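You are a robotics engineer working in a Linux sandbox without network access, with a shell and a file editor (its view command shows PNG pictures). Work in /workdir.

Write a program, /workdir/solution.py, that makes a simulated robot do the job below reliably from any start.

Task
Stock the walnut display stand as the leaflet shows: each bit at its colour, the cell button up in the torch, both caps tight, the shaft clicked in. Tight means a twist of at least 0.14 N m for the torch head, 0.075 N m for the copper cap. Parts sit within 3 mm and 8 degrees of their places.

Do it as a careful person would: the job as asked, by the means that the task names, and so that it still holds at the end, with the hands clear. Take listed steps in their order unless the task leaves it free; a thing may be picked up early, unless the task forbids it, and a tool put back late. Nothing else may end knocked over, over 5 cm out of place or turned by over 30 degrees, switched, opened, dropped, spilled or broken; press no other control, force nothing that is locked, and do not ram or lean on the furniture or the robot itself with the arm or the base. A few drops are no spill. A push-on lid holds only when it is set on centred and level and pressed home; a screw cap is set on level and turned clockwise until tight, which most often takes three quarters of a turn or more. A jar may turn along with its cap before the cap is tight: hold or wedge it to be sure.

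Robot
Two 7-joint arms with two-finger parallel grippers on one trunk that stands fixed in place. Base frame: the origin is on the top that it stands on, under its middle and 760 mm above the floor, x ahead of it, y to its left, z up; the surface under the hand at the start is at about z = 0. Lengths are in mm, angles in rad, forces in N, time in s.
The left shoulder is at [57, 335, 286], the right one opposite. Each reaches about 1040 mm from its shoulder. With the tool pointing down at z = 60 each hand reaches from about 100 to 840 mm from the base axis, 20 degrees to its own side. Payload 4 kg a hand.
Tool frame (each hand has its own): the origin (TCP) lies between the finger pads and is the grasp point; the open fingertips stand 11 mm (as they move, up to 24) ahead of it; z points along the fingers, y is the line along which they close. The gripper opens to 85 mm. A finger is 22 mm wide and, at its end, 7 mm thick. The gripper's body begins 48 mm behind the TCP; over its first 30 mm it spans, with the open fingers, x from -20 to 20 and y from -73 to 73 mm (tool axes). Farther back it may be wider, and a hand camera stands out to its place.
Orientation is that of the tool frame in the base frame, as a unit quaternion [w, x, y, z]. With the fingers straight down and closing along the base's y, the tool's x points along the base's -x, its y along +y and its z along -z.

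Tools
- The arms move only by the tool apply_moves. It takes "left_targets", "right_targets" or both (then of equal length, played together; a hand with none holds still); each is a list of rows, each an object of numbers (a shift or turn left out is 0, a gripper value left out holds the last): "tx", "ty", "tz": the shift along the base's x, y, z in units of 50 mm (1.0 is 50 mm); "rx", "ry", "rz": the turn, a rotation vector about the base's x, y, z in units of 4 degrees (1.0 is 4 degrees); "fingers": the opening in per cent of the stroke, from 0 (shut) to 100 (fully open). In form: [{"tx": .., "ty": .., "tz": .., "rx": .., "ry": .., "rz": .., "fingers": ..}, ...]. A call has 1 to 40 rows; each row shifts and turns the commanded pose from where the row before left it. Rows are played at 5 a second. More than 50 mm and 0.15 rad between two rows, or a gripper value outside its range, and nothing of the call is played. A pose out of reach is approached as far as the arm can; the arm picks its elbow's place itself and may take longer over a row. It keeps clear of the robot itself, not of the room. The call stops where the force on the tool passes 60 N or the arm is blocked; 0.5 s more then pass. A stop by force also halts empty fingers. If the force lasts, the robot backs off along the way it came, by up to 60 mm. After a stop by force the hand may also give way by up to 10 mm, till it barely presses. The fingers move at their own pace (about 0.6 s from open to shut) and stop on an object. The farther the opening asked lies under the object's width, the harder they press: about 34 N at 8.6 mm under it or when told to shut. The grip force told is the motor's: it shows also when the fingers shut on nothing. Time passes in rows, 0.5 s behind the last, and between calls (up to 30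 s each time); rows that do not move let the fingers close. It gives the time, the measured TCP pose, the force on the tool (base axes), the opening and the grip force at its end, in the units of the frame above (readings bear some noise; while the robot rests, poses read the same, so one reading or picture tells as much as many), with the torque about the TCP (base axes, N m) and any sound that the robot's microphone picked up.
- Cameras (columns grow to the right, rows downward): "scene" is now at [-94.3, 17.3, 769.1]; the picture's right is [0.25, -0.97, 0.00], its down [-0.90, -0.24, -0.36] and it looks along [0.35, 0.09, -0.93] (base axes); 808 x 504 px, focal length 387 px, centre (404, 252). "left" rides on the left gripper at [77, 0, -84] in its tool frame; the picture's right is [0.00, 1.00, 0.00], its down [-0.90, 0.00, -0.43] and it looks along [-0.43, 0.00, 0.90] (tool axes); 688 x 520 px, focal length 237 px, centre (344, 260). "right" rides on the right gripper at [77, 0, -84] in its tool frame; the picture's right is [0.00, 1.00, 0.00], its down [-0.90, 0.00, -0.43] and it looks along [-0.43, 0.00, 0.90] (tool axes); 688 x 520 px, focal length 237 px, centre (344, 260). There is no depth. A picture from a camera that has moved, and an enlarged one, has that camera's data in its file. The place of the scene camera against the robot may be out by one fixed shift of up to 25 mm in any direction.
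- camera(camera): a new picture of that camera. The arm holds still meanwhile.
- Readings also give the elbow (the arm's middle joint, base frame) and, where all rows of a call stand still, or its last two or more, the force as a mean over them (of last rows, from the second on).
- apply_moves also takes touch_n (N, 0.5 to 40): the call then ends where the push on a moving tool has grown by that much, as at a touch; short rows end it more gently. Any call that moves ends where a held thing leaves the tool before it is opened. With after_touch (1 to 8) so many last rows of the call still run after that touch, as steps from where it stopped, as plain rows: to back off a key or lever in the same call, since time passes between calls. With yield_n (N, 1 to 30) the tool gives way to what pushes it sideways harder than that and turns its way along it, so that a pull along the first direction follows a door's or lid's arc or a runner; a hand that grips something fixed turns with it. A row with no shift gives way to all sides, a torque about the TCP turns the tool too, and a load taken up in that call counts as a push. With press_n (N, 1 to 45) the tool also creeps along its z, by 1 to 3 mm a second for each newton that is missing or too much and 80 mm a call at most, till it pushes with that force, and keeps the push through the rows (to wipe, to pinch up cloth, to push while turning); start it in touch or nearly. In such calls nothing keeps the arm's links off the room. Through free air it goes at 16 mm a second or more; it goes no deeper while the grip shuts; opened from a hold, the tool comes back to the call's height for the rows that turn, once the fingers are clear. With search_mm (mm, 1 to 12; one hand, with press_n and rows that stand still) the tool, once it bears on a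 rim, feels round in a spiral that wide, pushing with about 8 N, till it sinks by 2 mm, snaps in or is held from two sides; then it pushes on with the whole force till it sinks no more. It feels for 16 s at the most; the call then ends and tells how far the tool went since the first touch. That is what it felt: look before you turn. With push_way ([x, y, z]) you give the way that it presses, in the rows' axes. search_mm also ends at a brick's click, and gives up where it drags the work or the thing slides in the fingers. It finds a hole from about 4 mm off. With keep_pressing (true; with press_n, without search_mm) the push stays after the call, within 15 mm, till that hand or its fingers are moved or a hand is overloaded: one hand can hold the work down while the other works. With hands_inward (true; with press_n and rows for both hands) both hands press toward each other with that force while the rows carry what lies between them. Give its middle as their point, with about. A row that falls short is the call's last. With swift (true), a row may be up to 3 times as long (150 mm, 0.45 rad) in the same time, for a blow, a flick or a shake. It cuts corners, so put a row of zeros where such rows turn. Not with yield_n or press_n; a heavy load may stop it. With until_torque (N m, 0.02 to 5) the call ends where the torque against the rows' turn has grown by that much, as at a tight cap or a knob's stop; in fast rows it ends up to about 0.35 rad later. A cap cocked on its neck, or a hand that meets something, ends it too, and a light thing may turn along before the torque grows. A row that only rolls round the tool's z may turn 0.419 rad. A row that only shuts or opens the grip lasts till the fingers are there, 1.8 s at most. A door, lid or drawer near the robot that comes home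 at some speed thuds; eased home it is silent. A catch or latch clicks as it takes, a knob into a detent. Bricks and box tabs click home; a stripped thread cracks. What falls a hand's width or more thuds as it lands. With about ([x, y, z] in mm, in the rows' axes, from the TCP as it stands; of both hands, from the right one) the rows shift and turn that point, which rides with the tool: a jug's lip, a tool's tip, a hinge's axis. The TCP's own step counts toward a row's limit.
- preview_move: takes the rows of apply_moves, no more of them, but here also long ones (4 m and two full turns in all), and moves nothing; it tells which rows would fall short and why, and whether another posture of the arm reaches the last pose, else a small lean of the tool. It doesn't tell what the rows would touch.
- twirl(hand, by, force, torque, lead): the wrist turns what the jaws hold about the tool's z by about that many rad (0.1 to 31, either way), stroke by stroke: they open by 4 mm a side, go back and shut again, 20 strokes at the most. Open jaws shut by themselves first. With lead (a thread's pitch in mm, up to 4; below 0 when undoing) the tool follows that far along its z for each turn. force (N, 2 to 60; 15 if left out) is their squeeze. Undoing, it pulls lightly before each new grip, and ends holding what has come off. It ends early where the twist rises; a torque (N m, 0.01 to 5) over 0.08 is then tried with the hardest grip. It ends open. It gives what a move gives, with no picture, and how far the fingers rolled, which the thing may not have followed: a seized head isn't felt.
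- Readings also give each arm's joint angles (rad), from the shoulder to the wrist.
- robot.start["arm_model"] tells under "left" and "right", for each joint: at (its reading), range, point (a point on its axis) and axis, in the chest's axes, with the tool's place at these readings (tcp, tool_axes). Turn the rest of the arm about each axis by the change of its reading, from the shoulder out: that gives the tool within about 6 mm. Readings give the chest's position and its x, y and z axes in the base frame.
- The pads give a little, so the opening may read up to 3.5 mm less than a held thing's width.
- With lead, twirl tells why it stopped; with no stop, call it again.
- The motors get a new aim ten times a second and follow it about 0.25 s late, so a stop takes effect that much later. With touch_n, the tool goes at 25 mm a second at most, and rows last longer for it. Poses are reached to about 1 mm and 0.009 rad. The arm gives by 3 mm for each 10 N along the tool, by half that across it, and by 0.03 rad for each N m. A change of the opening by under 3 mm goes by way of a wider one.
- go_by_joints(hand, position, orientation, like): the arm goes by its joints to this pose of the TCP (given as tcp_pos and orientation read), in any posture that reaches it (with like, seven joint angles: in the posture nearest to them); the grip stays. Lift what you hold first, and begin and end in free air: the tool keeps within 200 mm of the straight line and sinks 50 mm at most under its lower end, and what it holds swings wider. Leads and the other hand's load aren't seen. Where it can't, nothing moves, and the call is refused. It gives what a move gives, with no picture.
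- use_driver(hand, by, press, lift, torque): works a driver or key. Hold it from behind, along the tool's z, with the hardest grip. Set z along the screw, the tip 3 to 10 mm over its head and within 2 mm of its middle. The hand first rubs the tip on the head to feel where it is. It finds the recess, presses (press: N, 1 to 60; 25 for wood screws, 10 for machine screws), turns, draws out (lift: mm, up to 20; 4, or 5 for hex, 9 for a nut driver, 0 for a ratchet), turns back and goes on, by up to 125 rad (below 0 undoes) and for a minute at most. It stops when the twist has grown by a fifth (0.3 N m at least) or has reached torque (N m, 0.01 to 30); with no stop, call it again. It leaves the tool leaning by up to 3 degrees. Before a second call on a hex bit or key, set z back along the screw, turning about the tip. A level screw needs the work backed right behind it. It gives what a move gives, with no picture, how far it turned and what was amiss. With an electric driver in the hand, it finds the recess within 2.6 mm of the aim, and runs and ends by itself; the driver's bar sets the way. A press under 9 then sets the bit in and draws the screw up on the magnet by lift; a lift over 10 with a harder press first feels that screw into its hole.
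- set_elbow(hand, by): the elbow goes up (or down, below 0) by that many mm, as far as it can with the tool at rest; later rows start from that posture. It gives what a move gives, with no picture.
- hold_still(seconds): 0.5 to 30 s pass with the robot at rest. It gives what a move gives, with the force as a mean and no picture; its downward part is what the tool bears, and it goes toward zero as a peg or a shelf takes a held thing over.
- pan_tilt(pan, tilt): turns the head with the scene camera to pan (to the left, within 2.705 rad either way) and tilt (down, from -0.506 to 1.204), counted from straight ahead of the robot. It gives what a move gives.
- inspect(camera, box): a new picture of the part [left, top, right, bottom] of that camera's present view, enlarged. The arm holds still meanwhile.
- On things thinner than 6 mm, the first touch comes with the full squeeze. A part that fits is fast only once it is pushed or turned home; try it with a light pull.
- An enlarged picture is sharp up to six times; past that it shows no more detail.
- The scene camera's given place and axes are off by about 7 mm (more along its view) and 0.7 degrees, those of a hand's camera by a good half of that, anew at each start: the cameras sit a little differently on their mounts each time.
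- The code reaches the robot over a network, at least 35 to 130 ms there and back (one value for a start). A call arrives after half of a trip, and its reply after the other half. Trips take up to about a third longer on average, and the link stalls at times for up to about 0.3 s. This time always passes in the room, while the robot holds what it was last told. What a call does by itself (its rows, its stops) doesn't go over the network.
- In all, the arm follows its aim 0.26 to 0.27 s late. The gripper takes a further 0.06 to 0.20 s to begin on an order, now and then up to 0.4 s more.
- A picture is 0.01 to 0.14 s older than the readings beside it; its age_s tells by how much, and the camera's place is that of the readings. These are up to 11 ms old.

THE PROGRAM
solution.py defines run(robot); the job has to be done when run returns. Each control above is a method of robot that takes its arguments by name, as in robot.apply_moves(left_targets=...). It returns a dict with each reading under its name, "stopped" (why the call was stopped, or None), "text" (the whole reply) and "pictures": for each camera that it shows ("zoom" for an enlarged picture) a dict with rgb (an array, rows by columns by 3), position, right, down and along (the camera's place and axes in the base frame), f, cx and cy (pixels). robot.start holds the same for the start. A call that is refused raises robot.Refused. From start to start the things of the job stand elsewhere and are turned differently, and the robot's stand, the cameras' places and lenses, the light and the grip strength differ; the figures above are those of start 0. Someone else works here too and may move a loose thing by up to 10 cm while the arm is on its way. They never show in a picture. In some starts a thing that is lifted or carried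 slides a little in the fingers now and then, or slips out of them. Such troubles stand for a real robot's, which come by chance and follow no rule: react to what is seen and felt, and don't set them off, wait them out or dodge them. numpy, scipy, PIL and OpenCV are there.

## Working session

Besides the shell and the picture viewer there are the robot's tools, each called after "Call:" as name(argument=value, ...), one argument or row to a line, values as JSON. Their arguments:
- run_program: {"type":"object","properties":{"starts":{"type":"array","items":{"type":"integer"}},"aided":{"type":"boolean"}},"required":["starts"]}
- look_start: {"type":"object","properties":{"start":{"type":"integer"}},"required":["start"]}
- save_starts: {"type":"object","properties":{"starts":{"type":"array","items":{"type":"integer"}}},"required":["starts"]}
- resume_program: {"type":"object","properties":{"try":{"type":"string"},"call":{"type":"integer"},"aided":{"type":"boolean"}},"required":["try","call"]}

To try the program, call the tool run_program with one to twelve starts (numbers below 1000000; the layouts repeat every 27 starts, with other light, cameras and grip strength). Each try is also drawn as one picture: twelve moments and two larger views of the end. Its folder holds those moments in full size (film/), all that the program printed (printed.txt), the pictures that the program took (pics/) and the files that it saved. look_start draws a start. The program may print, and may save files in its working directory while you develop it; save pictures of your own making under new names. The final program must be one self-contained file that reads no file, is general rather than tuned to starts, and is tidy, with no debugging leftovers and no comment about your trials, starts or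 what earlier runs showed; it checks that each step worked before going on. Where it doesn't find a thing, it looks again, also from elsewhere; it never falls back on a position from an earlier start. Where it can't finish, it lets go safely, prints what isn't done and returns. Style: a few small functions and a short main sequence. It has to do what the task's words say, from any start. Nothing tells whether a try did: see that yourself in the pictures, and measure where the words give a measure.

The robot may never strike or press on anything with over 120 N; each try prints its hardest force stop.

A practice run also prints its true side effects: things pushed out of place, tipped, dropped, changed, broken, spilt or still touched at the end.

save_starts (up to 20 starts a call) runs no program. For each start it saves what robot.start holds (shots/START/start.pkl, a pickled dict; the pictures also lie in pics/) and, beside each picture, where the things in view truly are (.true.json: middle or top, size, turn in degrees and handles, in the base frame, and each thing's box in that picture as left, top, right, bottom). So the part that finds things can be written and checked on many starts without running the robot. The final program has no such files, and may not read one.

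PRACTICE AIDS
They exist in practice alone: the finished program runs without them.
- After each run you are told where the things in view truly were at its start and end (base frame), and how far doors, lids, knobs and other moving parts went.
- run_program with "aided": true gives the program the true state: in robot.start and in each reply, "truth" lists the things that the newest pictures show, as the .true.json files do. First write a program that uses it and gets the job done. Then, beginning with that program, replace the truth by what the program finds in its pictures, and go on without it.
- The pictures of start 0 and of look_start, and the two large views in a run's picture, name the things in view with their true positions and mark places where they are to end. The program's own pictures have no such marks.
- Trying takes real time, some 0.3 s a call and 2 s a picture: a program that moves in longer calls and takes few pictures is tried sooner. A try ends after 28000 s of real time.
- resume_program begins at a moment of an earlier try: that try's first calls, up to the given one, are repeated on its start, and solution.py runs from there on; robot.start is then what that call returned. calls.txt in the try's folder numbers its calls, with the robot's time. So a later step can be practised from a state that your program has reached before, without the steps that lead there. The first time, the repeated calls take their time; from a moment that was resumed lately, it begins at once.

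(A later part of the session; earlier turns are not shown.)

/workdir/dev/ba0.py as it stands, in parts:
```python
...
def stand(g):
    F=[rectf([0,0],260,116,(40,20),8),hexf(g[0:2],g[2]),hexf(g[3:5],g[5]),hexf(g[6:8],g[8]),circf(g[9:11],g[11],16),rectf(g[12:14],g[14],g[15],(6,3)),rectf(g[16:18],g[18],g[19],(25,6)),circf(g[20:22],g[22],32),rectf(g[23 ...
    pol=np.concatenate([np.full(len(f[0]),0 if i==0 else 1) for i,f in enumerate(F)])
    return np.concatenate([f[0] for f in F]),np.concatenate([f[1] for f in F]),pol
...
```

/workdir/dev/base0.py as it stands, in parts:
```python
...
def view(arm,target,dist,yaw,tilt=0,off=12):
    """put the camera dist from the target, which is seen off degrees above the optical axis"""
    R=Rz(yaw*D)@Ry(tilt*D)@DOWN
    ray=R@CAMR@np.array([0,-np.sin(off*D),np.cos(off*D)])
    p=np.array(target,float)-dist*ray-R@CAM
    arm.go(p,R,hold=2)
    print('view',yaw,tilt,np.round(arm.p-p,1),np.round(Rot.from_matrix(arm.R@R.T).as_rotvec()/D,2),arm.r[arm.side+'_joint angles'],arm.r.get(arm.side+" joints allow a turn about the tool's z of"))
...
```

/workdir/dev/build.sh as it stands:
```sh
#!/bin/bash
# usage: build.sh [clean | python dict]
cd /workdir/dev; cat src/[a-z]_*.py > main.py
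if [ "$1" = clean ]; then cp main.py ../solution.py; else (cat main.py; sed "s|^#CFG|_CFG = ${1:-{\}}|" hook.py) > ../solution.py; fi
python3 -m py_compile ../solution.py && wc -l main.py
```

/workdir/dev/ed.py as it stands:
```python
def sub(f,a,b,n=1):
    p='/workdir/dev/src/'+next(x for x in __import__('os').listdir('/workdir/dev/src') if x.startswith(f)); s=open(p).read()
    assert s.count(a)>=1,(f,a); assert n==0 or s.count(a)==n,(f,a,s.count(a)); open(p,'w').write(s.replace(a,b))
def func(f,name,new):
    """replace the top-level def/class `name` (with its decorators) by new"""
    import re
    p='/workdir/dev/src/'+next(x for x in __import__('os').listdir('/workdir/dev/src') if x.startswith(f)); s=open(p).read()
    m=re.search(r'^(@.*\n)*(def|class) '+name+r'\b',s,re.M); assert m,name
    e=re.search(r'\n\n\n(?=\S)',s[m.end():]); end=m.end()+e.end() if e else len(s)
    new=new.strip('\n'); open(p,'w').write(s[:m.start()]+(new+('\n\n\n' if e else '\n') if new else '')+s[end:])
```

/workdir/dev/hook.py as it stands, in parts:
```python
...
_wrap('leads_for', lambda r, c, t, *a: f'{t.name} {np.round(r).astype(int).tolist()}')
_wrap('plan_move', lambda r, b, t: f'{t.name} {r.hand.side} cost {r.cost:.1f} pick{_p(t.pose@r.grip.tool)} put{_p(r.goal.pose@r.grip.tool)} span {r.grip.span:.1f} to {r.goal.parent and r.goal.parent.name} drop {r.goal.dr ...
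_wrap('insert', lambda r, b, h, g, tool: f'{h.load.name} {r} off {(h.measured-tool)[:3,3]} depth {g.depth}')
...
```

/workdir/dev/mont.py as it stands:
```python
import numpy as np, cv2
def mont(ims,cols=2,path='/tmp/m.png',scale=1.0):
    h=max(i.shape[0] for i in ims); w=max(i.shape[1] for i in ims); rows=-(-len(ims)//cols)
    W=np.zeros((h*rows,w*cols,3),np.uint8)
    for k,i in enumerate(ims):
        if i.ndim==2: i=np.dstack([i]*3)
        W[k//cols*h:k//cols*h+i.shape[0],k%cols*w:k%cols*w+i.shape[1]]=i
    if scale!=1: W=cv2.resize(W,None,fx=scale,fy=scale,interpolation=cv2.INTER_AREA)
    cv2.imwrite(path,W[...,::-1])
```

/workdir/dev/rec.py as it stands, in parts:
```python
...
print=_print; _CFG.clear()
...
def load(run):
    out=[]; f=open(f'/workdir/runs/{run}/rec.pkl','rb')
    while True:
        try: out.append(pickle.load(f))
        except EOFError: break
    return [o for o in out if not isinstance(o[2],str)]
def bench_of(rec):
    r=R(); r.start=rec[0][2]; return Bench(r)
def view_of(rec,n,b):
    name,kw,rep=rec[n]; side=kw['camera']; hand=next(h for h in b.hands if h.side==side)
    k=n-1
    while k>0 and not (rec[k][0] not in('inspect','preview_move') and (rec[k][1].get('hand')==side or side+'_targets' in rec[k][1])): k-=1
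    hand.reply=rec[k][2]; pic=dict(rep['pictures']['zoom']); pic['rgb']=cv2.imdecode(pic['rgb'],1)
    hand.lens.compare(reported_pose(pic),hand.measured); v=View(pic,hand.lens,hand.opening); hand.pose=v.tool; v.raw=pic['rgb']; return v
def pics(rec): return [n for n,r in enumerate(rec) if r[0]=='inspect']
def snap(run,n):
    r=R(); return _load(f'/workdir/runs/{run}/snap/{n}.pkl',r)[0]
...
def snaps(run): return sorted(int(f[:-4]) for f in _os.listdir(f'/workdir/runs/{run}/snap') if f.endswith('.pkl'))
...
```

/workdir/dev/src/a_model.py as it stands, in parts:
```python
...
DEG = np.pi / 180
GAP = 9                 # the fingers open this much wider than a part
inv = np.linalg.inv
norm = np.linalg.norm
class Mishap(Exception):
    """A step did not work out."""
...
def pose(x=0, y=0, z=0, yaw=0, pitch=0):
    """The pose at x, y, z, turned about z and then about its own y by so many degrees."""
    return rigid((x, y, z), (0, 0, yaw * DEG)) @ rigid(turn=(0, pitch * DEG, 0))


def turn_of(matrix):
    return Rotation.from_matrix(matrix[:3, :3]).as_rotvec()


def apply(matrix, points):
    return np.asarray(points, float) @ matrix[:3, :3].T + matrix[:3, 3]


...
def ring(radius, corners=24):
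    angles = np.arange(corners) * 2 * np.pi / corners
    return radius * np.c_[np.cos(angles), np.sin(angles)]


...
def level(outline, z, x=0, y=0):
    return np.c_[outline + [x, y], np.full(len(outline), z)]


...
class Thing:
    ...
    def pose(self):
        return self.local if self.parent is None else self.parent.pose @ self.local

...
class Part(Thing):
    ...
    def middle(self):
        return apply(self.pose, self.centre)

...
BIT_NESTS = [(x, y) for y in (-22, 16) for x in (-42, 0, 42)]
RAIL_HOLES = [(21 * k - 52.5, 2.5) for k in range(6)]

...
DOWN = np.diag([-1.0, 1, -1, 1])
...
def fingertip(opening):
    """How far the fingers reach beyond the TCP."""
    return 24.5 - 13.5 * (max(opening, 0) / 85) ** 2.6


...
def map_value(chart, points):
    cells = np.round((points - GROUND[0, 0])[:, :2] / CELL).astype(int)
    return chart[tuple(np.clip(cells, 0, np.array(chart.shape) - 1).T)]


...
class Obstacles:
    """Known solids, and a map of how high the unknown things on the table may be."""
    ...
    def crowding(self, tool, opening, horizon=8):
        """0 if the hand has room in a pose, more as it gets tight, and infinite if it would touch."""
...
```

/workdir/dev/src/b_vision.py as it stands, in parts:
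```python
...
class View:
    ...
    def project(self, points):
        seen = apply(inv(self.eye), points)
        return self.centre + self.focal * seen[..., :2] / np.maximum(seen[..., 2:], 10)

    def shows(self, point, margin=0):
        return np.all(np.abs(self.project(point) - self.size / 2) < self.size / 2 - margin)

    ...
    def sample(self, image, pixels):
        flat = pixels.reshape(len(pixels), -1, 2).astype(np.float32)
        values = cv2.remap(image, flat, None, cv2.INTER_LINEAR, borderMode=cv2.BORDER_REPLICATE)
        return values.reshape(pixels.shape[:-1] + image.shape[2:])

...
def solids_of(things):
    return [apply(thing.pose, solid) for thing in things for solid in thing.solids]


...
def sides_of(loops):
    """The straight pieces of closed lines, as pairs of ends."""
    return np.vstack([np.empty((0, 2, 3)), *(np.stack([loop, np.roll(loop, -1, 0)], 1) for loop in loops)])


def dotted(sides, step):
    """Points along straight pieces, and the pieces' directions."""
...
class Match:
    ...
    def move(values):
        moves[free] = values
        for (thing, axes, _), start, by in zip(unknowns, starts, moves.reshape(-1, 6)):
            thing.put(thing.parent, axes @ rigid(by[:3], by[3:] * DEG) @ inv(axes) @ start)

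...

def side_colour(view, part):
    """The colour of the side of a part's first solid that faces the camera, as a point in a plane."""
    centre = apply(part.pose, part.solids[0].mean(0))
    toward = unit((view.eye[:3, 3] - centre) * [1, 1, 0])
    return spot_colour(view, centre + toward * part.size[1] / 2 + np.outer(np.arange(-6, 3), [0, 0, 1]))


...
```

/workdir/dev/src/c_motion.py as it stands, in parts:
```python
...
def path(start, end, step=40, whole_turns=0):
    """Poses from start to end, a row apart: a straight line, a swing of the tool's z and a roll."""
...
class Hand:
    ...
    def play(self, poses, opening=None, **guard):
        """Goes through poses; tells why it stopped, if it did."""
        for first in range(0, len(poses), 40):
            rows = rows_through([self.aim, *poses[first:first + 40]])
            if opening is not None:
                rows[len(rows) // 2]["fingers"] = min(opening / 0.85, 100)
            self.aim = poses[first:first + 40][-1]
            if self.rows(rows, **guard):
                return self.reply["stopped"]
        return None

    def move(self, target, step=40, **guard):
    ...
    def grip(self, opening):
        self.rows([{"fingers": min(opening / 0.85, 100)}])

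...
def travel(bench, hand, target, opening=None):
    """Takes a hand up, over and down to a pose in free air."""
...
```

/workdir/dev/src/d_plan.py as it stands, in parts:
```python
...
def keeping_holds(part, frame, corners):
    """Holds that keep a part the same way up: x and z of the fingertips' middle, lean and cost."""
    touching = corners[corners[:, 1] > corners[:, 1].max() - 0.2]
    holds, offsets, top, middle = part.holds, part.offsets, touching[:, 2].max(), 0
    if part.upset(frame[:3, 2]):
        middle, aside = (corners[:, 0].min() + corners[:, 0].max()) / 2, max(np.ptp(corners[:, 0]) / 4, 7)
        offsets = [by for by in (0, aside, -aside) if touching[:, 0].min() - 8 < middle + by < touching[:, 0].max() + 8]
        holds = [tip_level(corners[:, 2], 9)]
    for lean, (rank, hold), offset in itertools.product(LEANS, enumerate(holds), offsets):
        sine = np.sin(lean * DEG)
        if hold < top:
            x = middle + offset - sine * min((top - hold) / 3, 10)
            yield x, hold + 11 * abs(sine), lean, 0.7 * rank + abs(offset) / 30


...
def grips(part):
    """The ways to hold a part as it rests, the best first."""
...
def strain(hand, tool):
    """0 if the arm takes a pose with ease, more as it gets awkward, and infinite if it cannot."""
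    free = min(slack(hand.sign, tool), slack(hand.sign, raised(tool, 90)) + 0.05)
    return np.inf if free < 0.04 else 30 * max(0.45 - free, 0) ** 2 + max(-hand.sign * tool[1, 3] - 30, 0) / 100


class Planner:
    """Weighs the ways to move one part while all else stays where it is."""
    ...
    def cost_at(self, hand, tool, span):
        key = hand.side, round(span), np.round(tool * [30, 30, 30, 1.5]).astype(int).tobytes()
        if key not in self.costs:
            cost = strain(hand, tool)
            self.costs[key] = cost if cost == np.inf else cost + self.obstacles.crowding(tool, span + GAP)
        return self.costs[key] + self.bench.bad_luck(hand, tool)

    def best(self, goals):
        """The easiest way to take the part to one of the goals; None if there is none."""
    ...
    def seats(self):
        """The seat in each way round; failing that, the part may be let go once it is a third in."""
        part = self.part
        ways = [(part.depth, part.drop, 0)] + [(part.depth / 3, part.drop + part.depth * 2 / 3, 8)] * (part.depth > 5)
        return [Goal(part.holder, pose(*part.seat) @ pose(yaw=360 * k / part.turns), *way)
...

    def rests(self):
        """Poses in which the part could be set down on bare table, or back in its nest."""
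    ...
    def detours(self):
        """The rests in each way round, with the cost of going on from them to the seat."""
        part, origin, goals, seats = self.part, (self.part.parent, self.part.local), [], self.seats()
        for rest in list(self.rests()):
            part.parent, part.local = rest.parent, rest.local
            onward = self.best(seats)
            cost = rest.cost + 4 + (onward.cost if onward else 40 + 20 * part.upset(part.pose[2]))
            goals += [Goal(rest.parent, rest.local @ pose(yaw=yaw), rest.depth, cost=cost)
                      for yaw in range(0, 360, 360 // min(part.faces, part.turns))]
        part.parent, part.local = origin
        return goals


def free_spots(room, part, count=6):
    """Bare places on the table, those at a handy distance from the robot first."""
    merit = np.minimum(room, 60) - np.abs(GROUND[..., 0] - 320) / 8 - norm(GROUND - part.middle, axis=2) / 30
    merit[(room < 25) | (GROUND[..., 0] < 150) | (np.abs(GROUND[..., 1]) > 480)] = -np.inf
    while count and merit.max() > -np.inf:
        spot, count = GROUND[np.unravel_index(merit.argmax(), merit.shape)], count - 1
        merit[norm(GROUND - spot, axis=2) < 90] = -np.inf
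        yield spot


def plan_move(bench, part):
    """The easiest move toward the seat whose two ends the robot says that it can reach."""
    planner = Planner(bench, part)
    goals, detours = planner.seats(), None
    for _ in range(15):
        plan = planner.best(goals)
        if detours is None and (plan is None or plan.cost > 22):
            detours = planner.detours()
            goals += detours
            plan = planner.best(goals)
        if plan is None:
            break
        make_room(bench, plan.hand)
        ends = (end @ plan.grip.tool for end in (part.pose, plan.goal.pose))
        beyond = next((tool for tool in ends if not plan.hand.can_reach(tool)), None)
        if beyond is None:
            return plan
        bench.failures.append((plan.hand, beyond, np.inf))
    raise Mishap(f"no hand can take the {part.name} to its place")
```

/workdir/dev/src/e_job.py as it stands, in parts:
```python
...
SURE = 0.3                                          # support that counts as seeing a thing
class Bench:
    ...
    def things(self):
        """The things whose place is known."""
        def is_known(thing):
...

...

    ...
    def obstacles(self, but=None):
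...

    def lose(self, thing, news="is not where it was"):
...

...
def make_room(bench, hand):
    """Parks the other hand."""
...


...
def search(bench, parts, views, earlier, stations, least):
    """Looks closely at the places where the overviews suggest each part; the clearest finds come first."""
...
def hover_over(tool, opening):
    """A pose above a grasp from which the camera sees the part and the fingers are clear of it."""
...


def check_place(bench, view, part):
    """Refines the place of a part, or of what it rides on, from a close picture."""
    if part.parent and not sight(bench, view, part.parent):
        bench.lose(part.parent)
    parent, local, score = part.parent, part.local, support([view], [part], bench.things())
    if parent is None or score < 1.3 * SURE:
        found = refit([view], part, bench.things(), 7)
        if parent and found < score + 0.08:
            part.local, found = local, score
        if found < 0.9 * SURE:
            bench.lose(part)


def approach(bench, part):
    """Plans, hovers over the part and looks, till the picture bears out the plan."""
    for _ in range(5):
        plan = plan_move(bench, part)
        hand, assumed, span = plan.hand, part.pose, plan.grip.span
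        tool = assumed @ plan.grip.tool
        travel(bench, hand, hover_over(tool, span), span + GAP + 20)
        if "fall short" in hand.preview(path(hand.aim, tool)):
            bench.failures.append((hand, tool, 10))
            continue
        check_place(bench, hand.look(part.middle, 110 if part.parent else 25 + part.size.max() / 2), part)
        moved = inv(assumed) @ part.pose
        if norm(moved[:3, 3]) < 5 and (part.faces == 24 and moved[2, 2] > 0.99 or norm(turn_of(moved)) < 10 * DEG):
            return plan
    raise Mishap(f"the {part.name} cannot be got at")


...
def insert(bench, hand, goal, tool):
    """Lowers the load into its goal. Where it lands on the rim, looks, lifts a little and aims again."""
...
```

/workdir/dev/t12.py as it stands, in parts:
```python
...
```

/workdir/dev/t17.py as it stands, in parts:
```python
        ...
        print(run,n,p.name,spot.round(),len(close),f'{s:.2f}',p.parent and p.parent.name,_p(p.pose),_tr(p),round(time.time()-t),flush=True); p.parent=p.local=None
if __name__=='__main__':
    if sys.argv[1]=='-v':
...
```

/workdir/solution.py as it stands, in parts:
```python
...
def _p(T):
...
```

View /tmp/m.png

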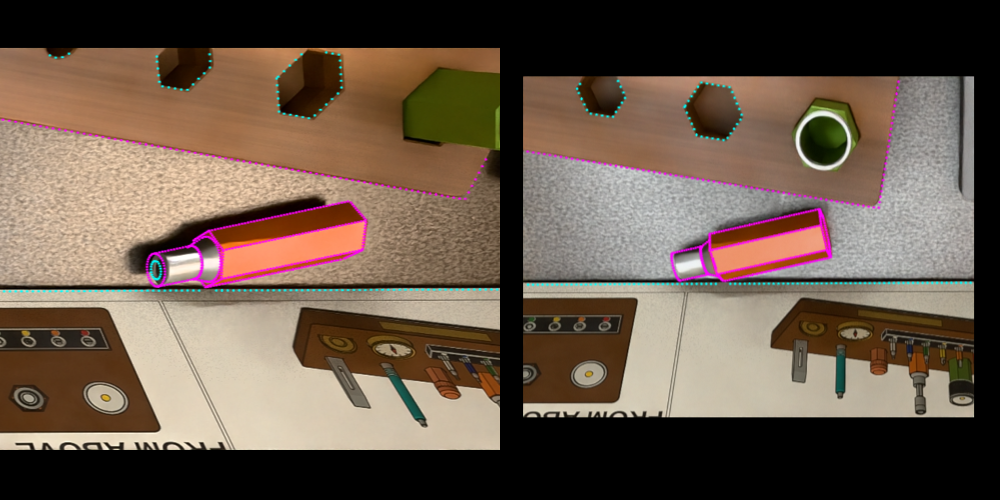

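```bash
cd /workdir/dev; grep -c TOUCH ../runs/019_start6/log.txt; grep 'fit_load' ../runs/019_start{6,20}/log.txt | sed -E 's/.*start([0-9]+).*:\[ *([0-9]+).*fit_load ([a-z ]+) ([0-9.]+).*/\1:\2 \3/' | uniq -f1 -D | tr '\n' ';'; python3 t12.py old 019s0:279:302 019s5:165:188 019s20:434:478 > /dev/null
```

```text
13
6:126 copper capsule;6:141 copper capsule;6:171 copper cap;6:174 copper cap;6:177 copper cap;6:200 torch head;6:203 torch head;6:206 torch head;6:209 torch head;20:130 torch barrel;20:147 torch barrel;20:162 torch barrel;20:183 driver handle;20:186 driver handle;20:256 cell;20:346 cell;20:363 copper cap;20:366 copper cap;20:369 copper cap;20:372 copper cap;20:524 pen;20:544 pen;20:579 bit rail;20:593 bit rail;20:607 bit rail;20:621 bit rail;20:635 bit rail;20:649 bit rail;20:663 bit rail;20:677 bit rail;20:691 bit rail;
```

View /tmp/m.png

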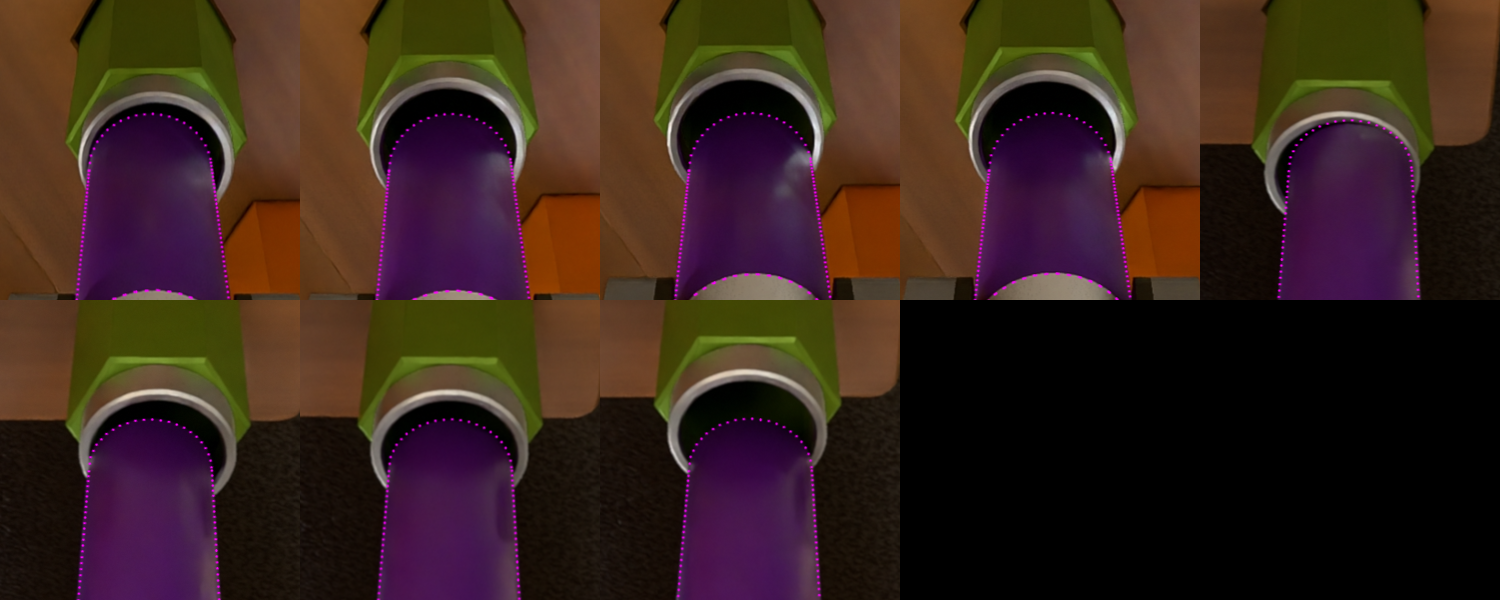

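```bash
cd /workdir/dev; cat > t18.py <<'E'
# planner chain from a snapshot:  t18.py run:snap:part
exec(open('rec.py').read())
def chain(b,p):
    b.failures=[]
    for step in range(4):
        t=time.time(); pl=Planner(b,p); goals=pl.seats(); plan=pl.best(goals)
        if plan is None or plan.cost>22: plan=pl.best(goals+pl.detours())
        if plan is None: print(p.name,'NONE'); return False
        print(f'{p.name} {plan.hand.side} cost {plan.cost:.1f} pick{_p(p.pose@plan.grip.tool)} put{_p(plan.goal.pose@plan.grip.tool)} span {plan.grip.span:.1f} to {plan.goal.parent and plan.goal.parent.name} {time.time()-t:.0f}s')
        p.parent,p.local=plan.goal.parent,plan.goal.local
        if p.parent is p.holder: return True
if __name__=='__main__':
  for a in sys.argv[1:]:
    r,n,k=a.split(':'); b=snap(r.replace('s','_start'),int(n)); chain(b,b.parts[int(k)])
E
python3 t18.py 019s6:115:1 019s20:564:9
```

```text
driver handle NONE
bit rail left cost 30.4 pick(160.7,390.1,54.3 z>-90 t138.0 r180) put(327.4,-392.1,35.3 z>-120 t138.0 r180) span 20.0 to None 3s
bit rail right cost 9.4 pick(305.0,-431.0,34.2 y-120.0 t180.0) put(167.7,177.2,60.2 y-92.4 t180.0) span 20.0 to stand 0s
```

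```bash
cd /workdir/dev; cat > t15.py <<'E'
from rec import *
import rec as Rr
b=snap('019_start6',115); p=b.parts[1]
o=b.obstacles(but=p); things=[t for t in b.things() if t is not p]
for g in grips(p):
    if g.span<60: continue
    tool=p.pose@g.tool
    bad=[t.name for t in things if Obstacles(solids_of([t]),b.clutter*0).crowding(tool,g.span+GAP)==np.inf]
    if len(bad)<2 and g.cost<9: print(Rr._p(tool),round(g.span),round(g.cost,1),bad,[round(float(strain(h,tool)),1) for h in b.hands],round(o.crowding(tool,g.span+GAP),1),g.up.round(1))
pl=Planner(b,p); R_=list(pl.rests()); print(len(R_), {tuple(r.pose[2,:3].round(1)) for r in R_})
E
python3 t15.py | head -30
```

```text
(361.6,133.5,16.0 y-167.9 t180.0) 77 3.9 ['leaflet'] [1.0, 0.7] inf [ 0. -1.  0.]
(361.6,133.5,16.0 y12.1 t180.0) 77 3.9 ['leaflet'] [1.0, 0.7] inf [ 0. -1.  0.]
(368.4,134.9,16.0 y-167.9 t180.0) 77 4.1 ['leaflet'] [1.0, 0.6] inf [ 0. -1.  0.]
(368.4,134.9,16.0 y12.1 t180.0) 77 4.1 ['leaflet'] [1.0, 0.6] inf [ 0. -1.  0.]
(354.7,132.0,16.0 y12.1 t180.0) 77 4.1 ['stand'] [1.0, 0.8] inf [ 0. -1.  0.]
(363.8,133.9,18.4 z>-168 t165.0 r-0) 77 4.8 ['leaflet'] [1.0, 0.0] inf [ 0. -1.  0.]
(363.5,133.9,18.4 z>-168 t165.0 r180) 77 4.8 ['leaflet'] [1.0, 0.0] inf [ 0. -1.  0.]
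(370.7,135.4,18.4 z>-168 t165.0 r-0) 77 5.1 ['leaflet'] [1.1, 0.0] inf [ 0. -1.  0.]
(370.4,135.4,18.4 z>-168 t165.0 r180) 77 5.1 ['leaflet'] [1.1, 0.0] inf [ 0. -1.  0.]
(366.2,134.4,18.4 z>12 t165.0 r-180) 77 5.1 ['leaflet'] [1.0, 1.3] inf [ 0. -1.  0.]
(366.5,134.5,18.4 z>12 t165.0 r0) 77 5.1 ['leaflet'] [1.0, 1.3] inf [ 0. -1.  0.]
(365.6,134.3,19.6 z>-168 t152.0 r-0) 77 6.4 ['leaflet'] [1.0, 0.0] inf [ 0. -1.  0.]
(365.1,134.2,19.6 z>-168 t152.0 r180) 77 6.4 ['leaflet'] [1.0, 0.0] inf [ 0. -1.  0.]
(372.5,135.8,19.6 z>-168 t152.0 r-0) 77 6.6 ['leaflet'] [1.1, 0.0] inf [ 0. -1.  0.]
(372.0,135.7,19.6 z>-168 t152.0 r180) 77 6.6 ['leaflet'] [1.1, 0.0] inf [ 0. -1.  0.]
(367.4,134.7,19.8 z>-168 t138.0 r-0) 77 8.5 ['leaflet'] [inf, 0.0] inf [ 0. -1.  0.]
(366.6,134.5,19.8 z>-168 t138.0 r180) 77 8.5 ['leaflet'] [inf, 0.0] inf [ 0. -1.  0.]
(374.2,136.2,19.8 z>-168 t138.0 r-0) 77 8.8 ['leaflet'] [inf, 0.0] inf [ 0. -1.  0.]
(373.5,136.0,19.8 z>-168 t138.0 r180) 77 8.8 ['leaflet'] [inf, 0.0] inf [ 0. -1.  0.]
289 {(np.float64(1.0), np.float64(0.0), np.float64(0.0)), (np.float64(-1.0), np.float64(0.0), np.float64(0.0)), (np.float64(0.0), np.float64(-1.0), np.float64(0.0)), (np.float64(0.0), np.float64(0.0), np.float64(1.0))}
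```

```bash
cd /workdir/dev; cat > t15.py <<'E'
from rec import *
import rec as Rr
def needle(v,p):
    pts=apply(p.pose,level(ring(5,72),16.5)); c=v.sample(v.rgb,v.project(pts)); red=np.maximum((c[:,0]-c[:,1])/c[:,0]-.3,0)
    return np.angle(np.sum(red*np.exp(1j*np.arange(72)*5*DEG)))/DEG, red.max()
run='019_start20'; rec=load(run); b=snap(run,695); p=b.parts[16]
for n in pics(rec):
    if 695<n<715:
        v=view_of(rec,n,b)
        if n>712: p.parent,p.local=b.stand,pose(*p.seat)
        if v.shows(p.middle,30): print(n,needle(v,p))
for run in ('019_start5','019_start0','019_start6'):
    rec=load(run); b=snap(run,snaps(run)[1]); p=b.parts[16]
    print(run,Rr._p(p.pose),[np.round(needle(v,p),1) for v in (view_of(rec,n,b) for n in pics(rec)[:40]) if v.shows(p.middle,30) and v.focal>900][:3])
E
python3 t15.py; grep -h 'calibrate' ../runs/017_start32/log.txt | cut -c1-80; ls ../runs/017_start32/film | tail -4
```

```text
702 (np.float64(121.3992194853943), np.float32(0.37392342))
709 (np.float64(0.0), np.float32(0.0))
714 (np.float64(131.89117688566535), np.float32(0.33089298))
019_start5 (215.3,-221.9,19.0 y-89.1 t0.0) []
019_start0 (217.4,-171.5,19.0 y-89.9 t0.0) []
019_start6 (217.2,-121.4,19.0 y-89.8 t0.0) [array([102.8,   0.2]), array([108.3,   0.3])]
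[ 28   48.6] calibrate (194.9,-10.8,0.0 y118.4 t0.0) [-3.37 -5.23  3.44][-0.16 -
08_405s.png
09_508s.png
10_628s.png
11_771s.png
```

```bash
cd /workdir/dev; cat > t15.py <<'E'
from rec import *
import rec as Rr, re
def flat(v,T,S=260):
    g=(np.indices((S,S)).T-S/2)/S*56; pts=apply(T,np.dstack([g[...,0],-g[...,1],np.full((S,S),16.5)])); return v.sample(v.raw,v.project(pts))
ims=[]
run='019_start20'; rec=load(run); b=snap(run,695); p=b.parts[16]
ims.append(flat(view_of(rec,702,b),p.pose)); ims.append(flat(view_of(rec,714,b),b.stand.pose@pose(*p.seat)))
for run,st,tr in (('017_start32',(194.9,-10.8,0,118.4),None),('017_start27',None,None),('017_start35',None,None)):
    rec=load(run); b=bench_of(rec); log=open(f'/workdir/runs/{run}/log.txt').read()
    m=re.search(r'calibrate \(([-\d.]+),([-\d.]+),0.0 y([-\d.]+)',log); T=pose(float(m[1]),float(m[2]),0,float(m[3]))@pose(*p.seat)
    V=[view_of(rec,n,b) for n in pics(rec)]; v=[v for v in V[-3:] if v.shows(T[:3,3],20)][-1]; ims.append(flat(v,T))
cv2.imwrite('/tmp/m.png',np.hstack(ims)[...,::-1])
E
python3 t15.py
```

```text
(no output)
```

View /tmp/m.png

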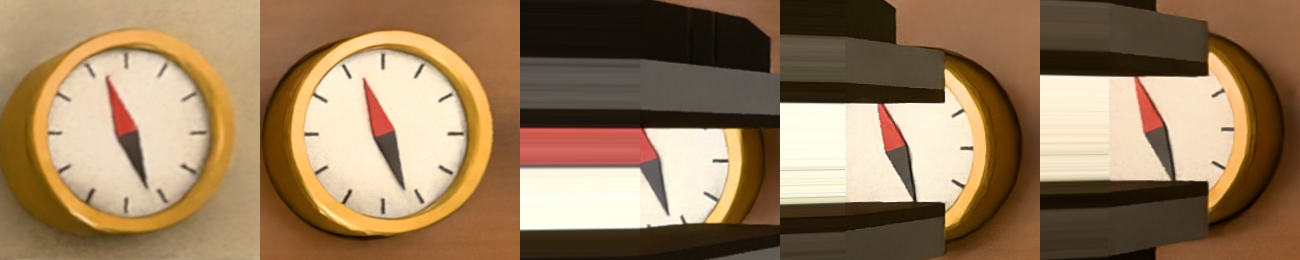

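```bash
cd /workdir/dev; cat > /tmp/e2.py <<'E'
import sys; sys.path.insert(0,'/workdir/dev')
from ed import *
sub('d','''        offsets = [by for by in (0, aside, -aside) if touching[:, 0].min() - 8 < middle + by < touching[:, 0].max() + 8]
''','''        offsets = [by for by in aside * np.array([0, 0.5, -0.5, 1, -1])
                   if touching[:, 0].min() - 8 < middle + by < touching[:, 0].max() + 8]
''')
sub('d','''def free_spots(room''','''    def shove(self):
        """A hand, and the first and last pose of its shut fingers as they push the part toward more room."""
        corners, room, ways = apply(self.part.pose, self.part.corners), self.obstacles.room(), []
        hull = cv2.convexHull(corners[:, :2].astype(np.float32))[:, 0]
        outline = dotted(sides_of([level(hull, 0)]), 2)[0]
        for heading, length in itertools.product(range(0, 360, 10), (25, 50, 90, 140, 200)):
            way = pose(*self.part.middle[:2], corners[:, 2].min() + 1.5, heading)
            track = apply(way, np.outer(np.linspace(0, length, 20), [1, 0, 0]))
            if map_value(room, track).min() > 0 and 130 < track[-1, 0] < 520:
                along, aside, _ = apply(inv(way), outline).T
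                gained = min(map_value(room, outline + length * way[:3, 0]).min(), 40)
                ways.append((length / 15 - gained, way @ pose(along[np.abs(aside) < 12].min()), length))
        for _, way, length in sorted(ways, key=lambda way: way[0])[:60]:
            options = []
            for hand, yaw, lean in itertools.product(self.bench.hands, range(0, 360, 90), (0, 25, -25)):
                tools = [way @ pose(x, 0, abs(lean) / 5, yaw, lean) @ DOWN @ pose(z=-fingertip(0))
                         for x in np.linspace(-18, length - 10, 4)]
                options.append((sum(self.cost_at(hand, tool, -GAP) for tool in tools), hand, tools[0], tools[-1]))
            cost, *best = min(options, key=lambda option: option[0])
            if cost < 60:
                return best
        raise Mishap(f"no hand can get at the {self.part.name}")


def free_spots(room''')
sub('d','''        return goals


    def shove''','''        return goals

    def shove''')
sub('d','''    """The easiest move toward the seat whose two ends the robot says that it can reach."""''','''    """The easiest move toward the seat whose two ends the robot says that it can reach, if there is one."""''')
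sub('d','''    raise Mishap(f"no hand can take the {part.name} to its place")
''','''    return None
''')
sub('e','''def approach(bench, part):''','''def shove(bench, part):
    """Pushes a part that the fingers cannot get round to where there is more room."""
    hand, start, end = Planner(bench, part).shove()
    make_room(bench, hand)
    travel(bench, hand, hover_over(start, 0), 0)
    hand.move(start, 5, touch_n=4) or hand.move(end, 5, touch_n=10)
    hand.move(hover_over(hand.aim, 0), 15)
    bench.failures.append((hand, start, 20))
    bench.lose(part, "had to be pushed clear")


def approach(bench, part):''')
sub('e','''        plan = plan_move(bench, part)
        hand, assumed''','''        plan = plan_move(bench, part) or shove(bench, part)
        hand, assumed''')
sub('e','''        if found < 0.9 * SURE:
            bench.lose(part)
''','''        if found < 0.9 * SURE:
            bench.lose(part)
    if part.name == "compass" and part.pose[2, 2] > 0.9:
        part.local = part.local @ pose(yaw=needle_turn(view, part))
''')
sub('e','(part.faces == 24 and moved[2, 2] > 0.99 or norm(turn_of(moved)) < 10 * DEG)','norm(turn_of(moved)[:2 if part.faces == part.turns == 24 else 3]) < 10 * DEG')
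sub('b','''def side_colour(view, part):''','''def needle_turn(view, compass):
    """By how many degrees the compass is turned from its supposed pose, if its needle shows that clearly."""
    points = np.vstack([ring(radius, 72) for radius in range(2, 11)])
    red, green, _ = view.sample(view.rgb, view.project(apply(compass.pose, level(points, 16.5)))).T
    halves = [points[half] @ [1, 1j] for half in (green < 0.55 * red, red < 0.45 * np.median(red))]
    if not all(15 < len(half) < 150 for half in halves):
        return 0
    turn = np.angle((halves[0].mean() - halves[1].mean()) * np.exp(-1j * NEEDLE * DEG)) / DEG
    return turn if abs(turn) > 5 else 0


def side_colour(view, part):''')
sub('a','''RAIL_HOLES = [''','''NEEDLE = 110            # where the red end of the compass's needle points
RAIL_HOLES = [''')
E
python3 /tmp/e2.py; sed -i "s|f'{t.name} {r.hand.side} cost|'none' if r is None else f'{t.name} {r.hand.side} cost|" hook.py; ./build.sh "{'maxbad':10}"; cat > t15.py <<'E'
from rec import *
import rec as Rr
run='019_start20'; rec=load(run); b=snap(run,695); p=b.parts[16]; v=view_of(rec,702,b); L=p.local
for y in (0,8,-40,170):
    p.local=pose(.5,-.5)@L@pose(yaw=y); print(y,needle_turn(v,p))
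b=snap('019_start6',115); p=b.parts[1]; t=time.time()
h,a,z=Planner(b,p).shove(); print(h.side,Rr._p(a),Rr._p(z),time.time()-t)
E
python3 t15.py; python3 t18.py 019s6:115:1
```

```text
1918 main.py
0 0
8 -9.068355109807474
-40 38.9091671507082
170 -171.0908328492918
left (340.6,75.9,28.7 z>70 t155.0 r0) (351.9,106.9,28.7 z>70 t155.0 r0) 1.0095305442810059
driver handle NONE
```

```bash
cd /workdir; ls dev dev/src; wc -l dev/src/*; cat dev/build.sh; ls runs | tail -20
```

```text
dev:
a.py
ba0.py
ba1.py
bak
base0.py
build.sh
cal0.pkl
cal0.py
ed.py
fitmodel.py
hook.py
lg
lh
main.py
mont.py
rec.py
src
st.py
t1.py
t10.py
t11.py
t12.py
t13.py
t14.py
t15.py
t16.py
t17.py
t18.py
t1b.py
t2.py
t3.py
t4.py
t5.py
t6.py
t7.py
t8.py
t9.py
tools.py
truth.pkl
x_peck.py

dev/src:
a_model.py
b_vision.py
c_motion.py
d_plan.py
e_job.py
  405 dev/src/a_model.py
  580 dev/src/b_vision.py
  181 dev/src/c_motion.py
  231 dev/src/d_plan.py
  521 dev/src/e_job.py
 1918 total
#!/bin/bash
# usage: build.sh [clean | python dict]
cd /workdir/dev; cat src/[a-z]_*.py > main.py
if [ "$1" = clean ]; then cp main.py ../solution.py; else (cat main.py; sed "s|^#CFG|_CFG = ${1:-{\}}|" hook.py) > ../solution.py; fi
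python3 -m py_compile ../solution.py && wc -l main.py
017_start27
017_start29
017_start30
017_start31
017_start32
017_start33
017_start35
017_start37
017_start43
017_start47
017_start48
017_start49
018_start20
018_start21
018_start3
018_start6
019_start0
019_start20
019_start5
019_start6
```

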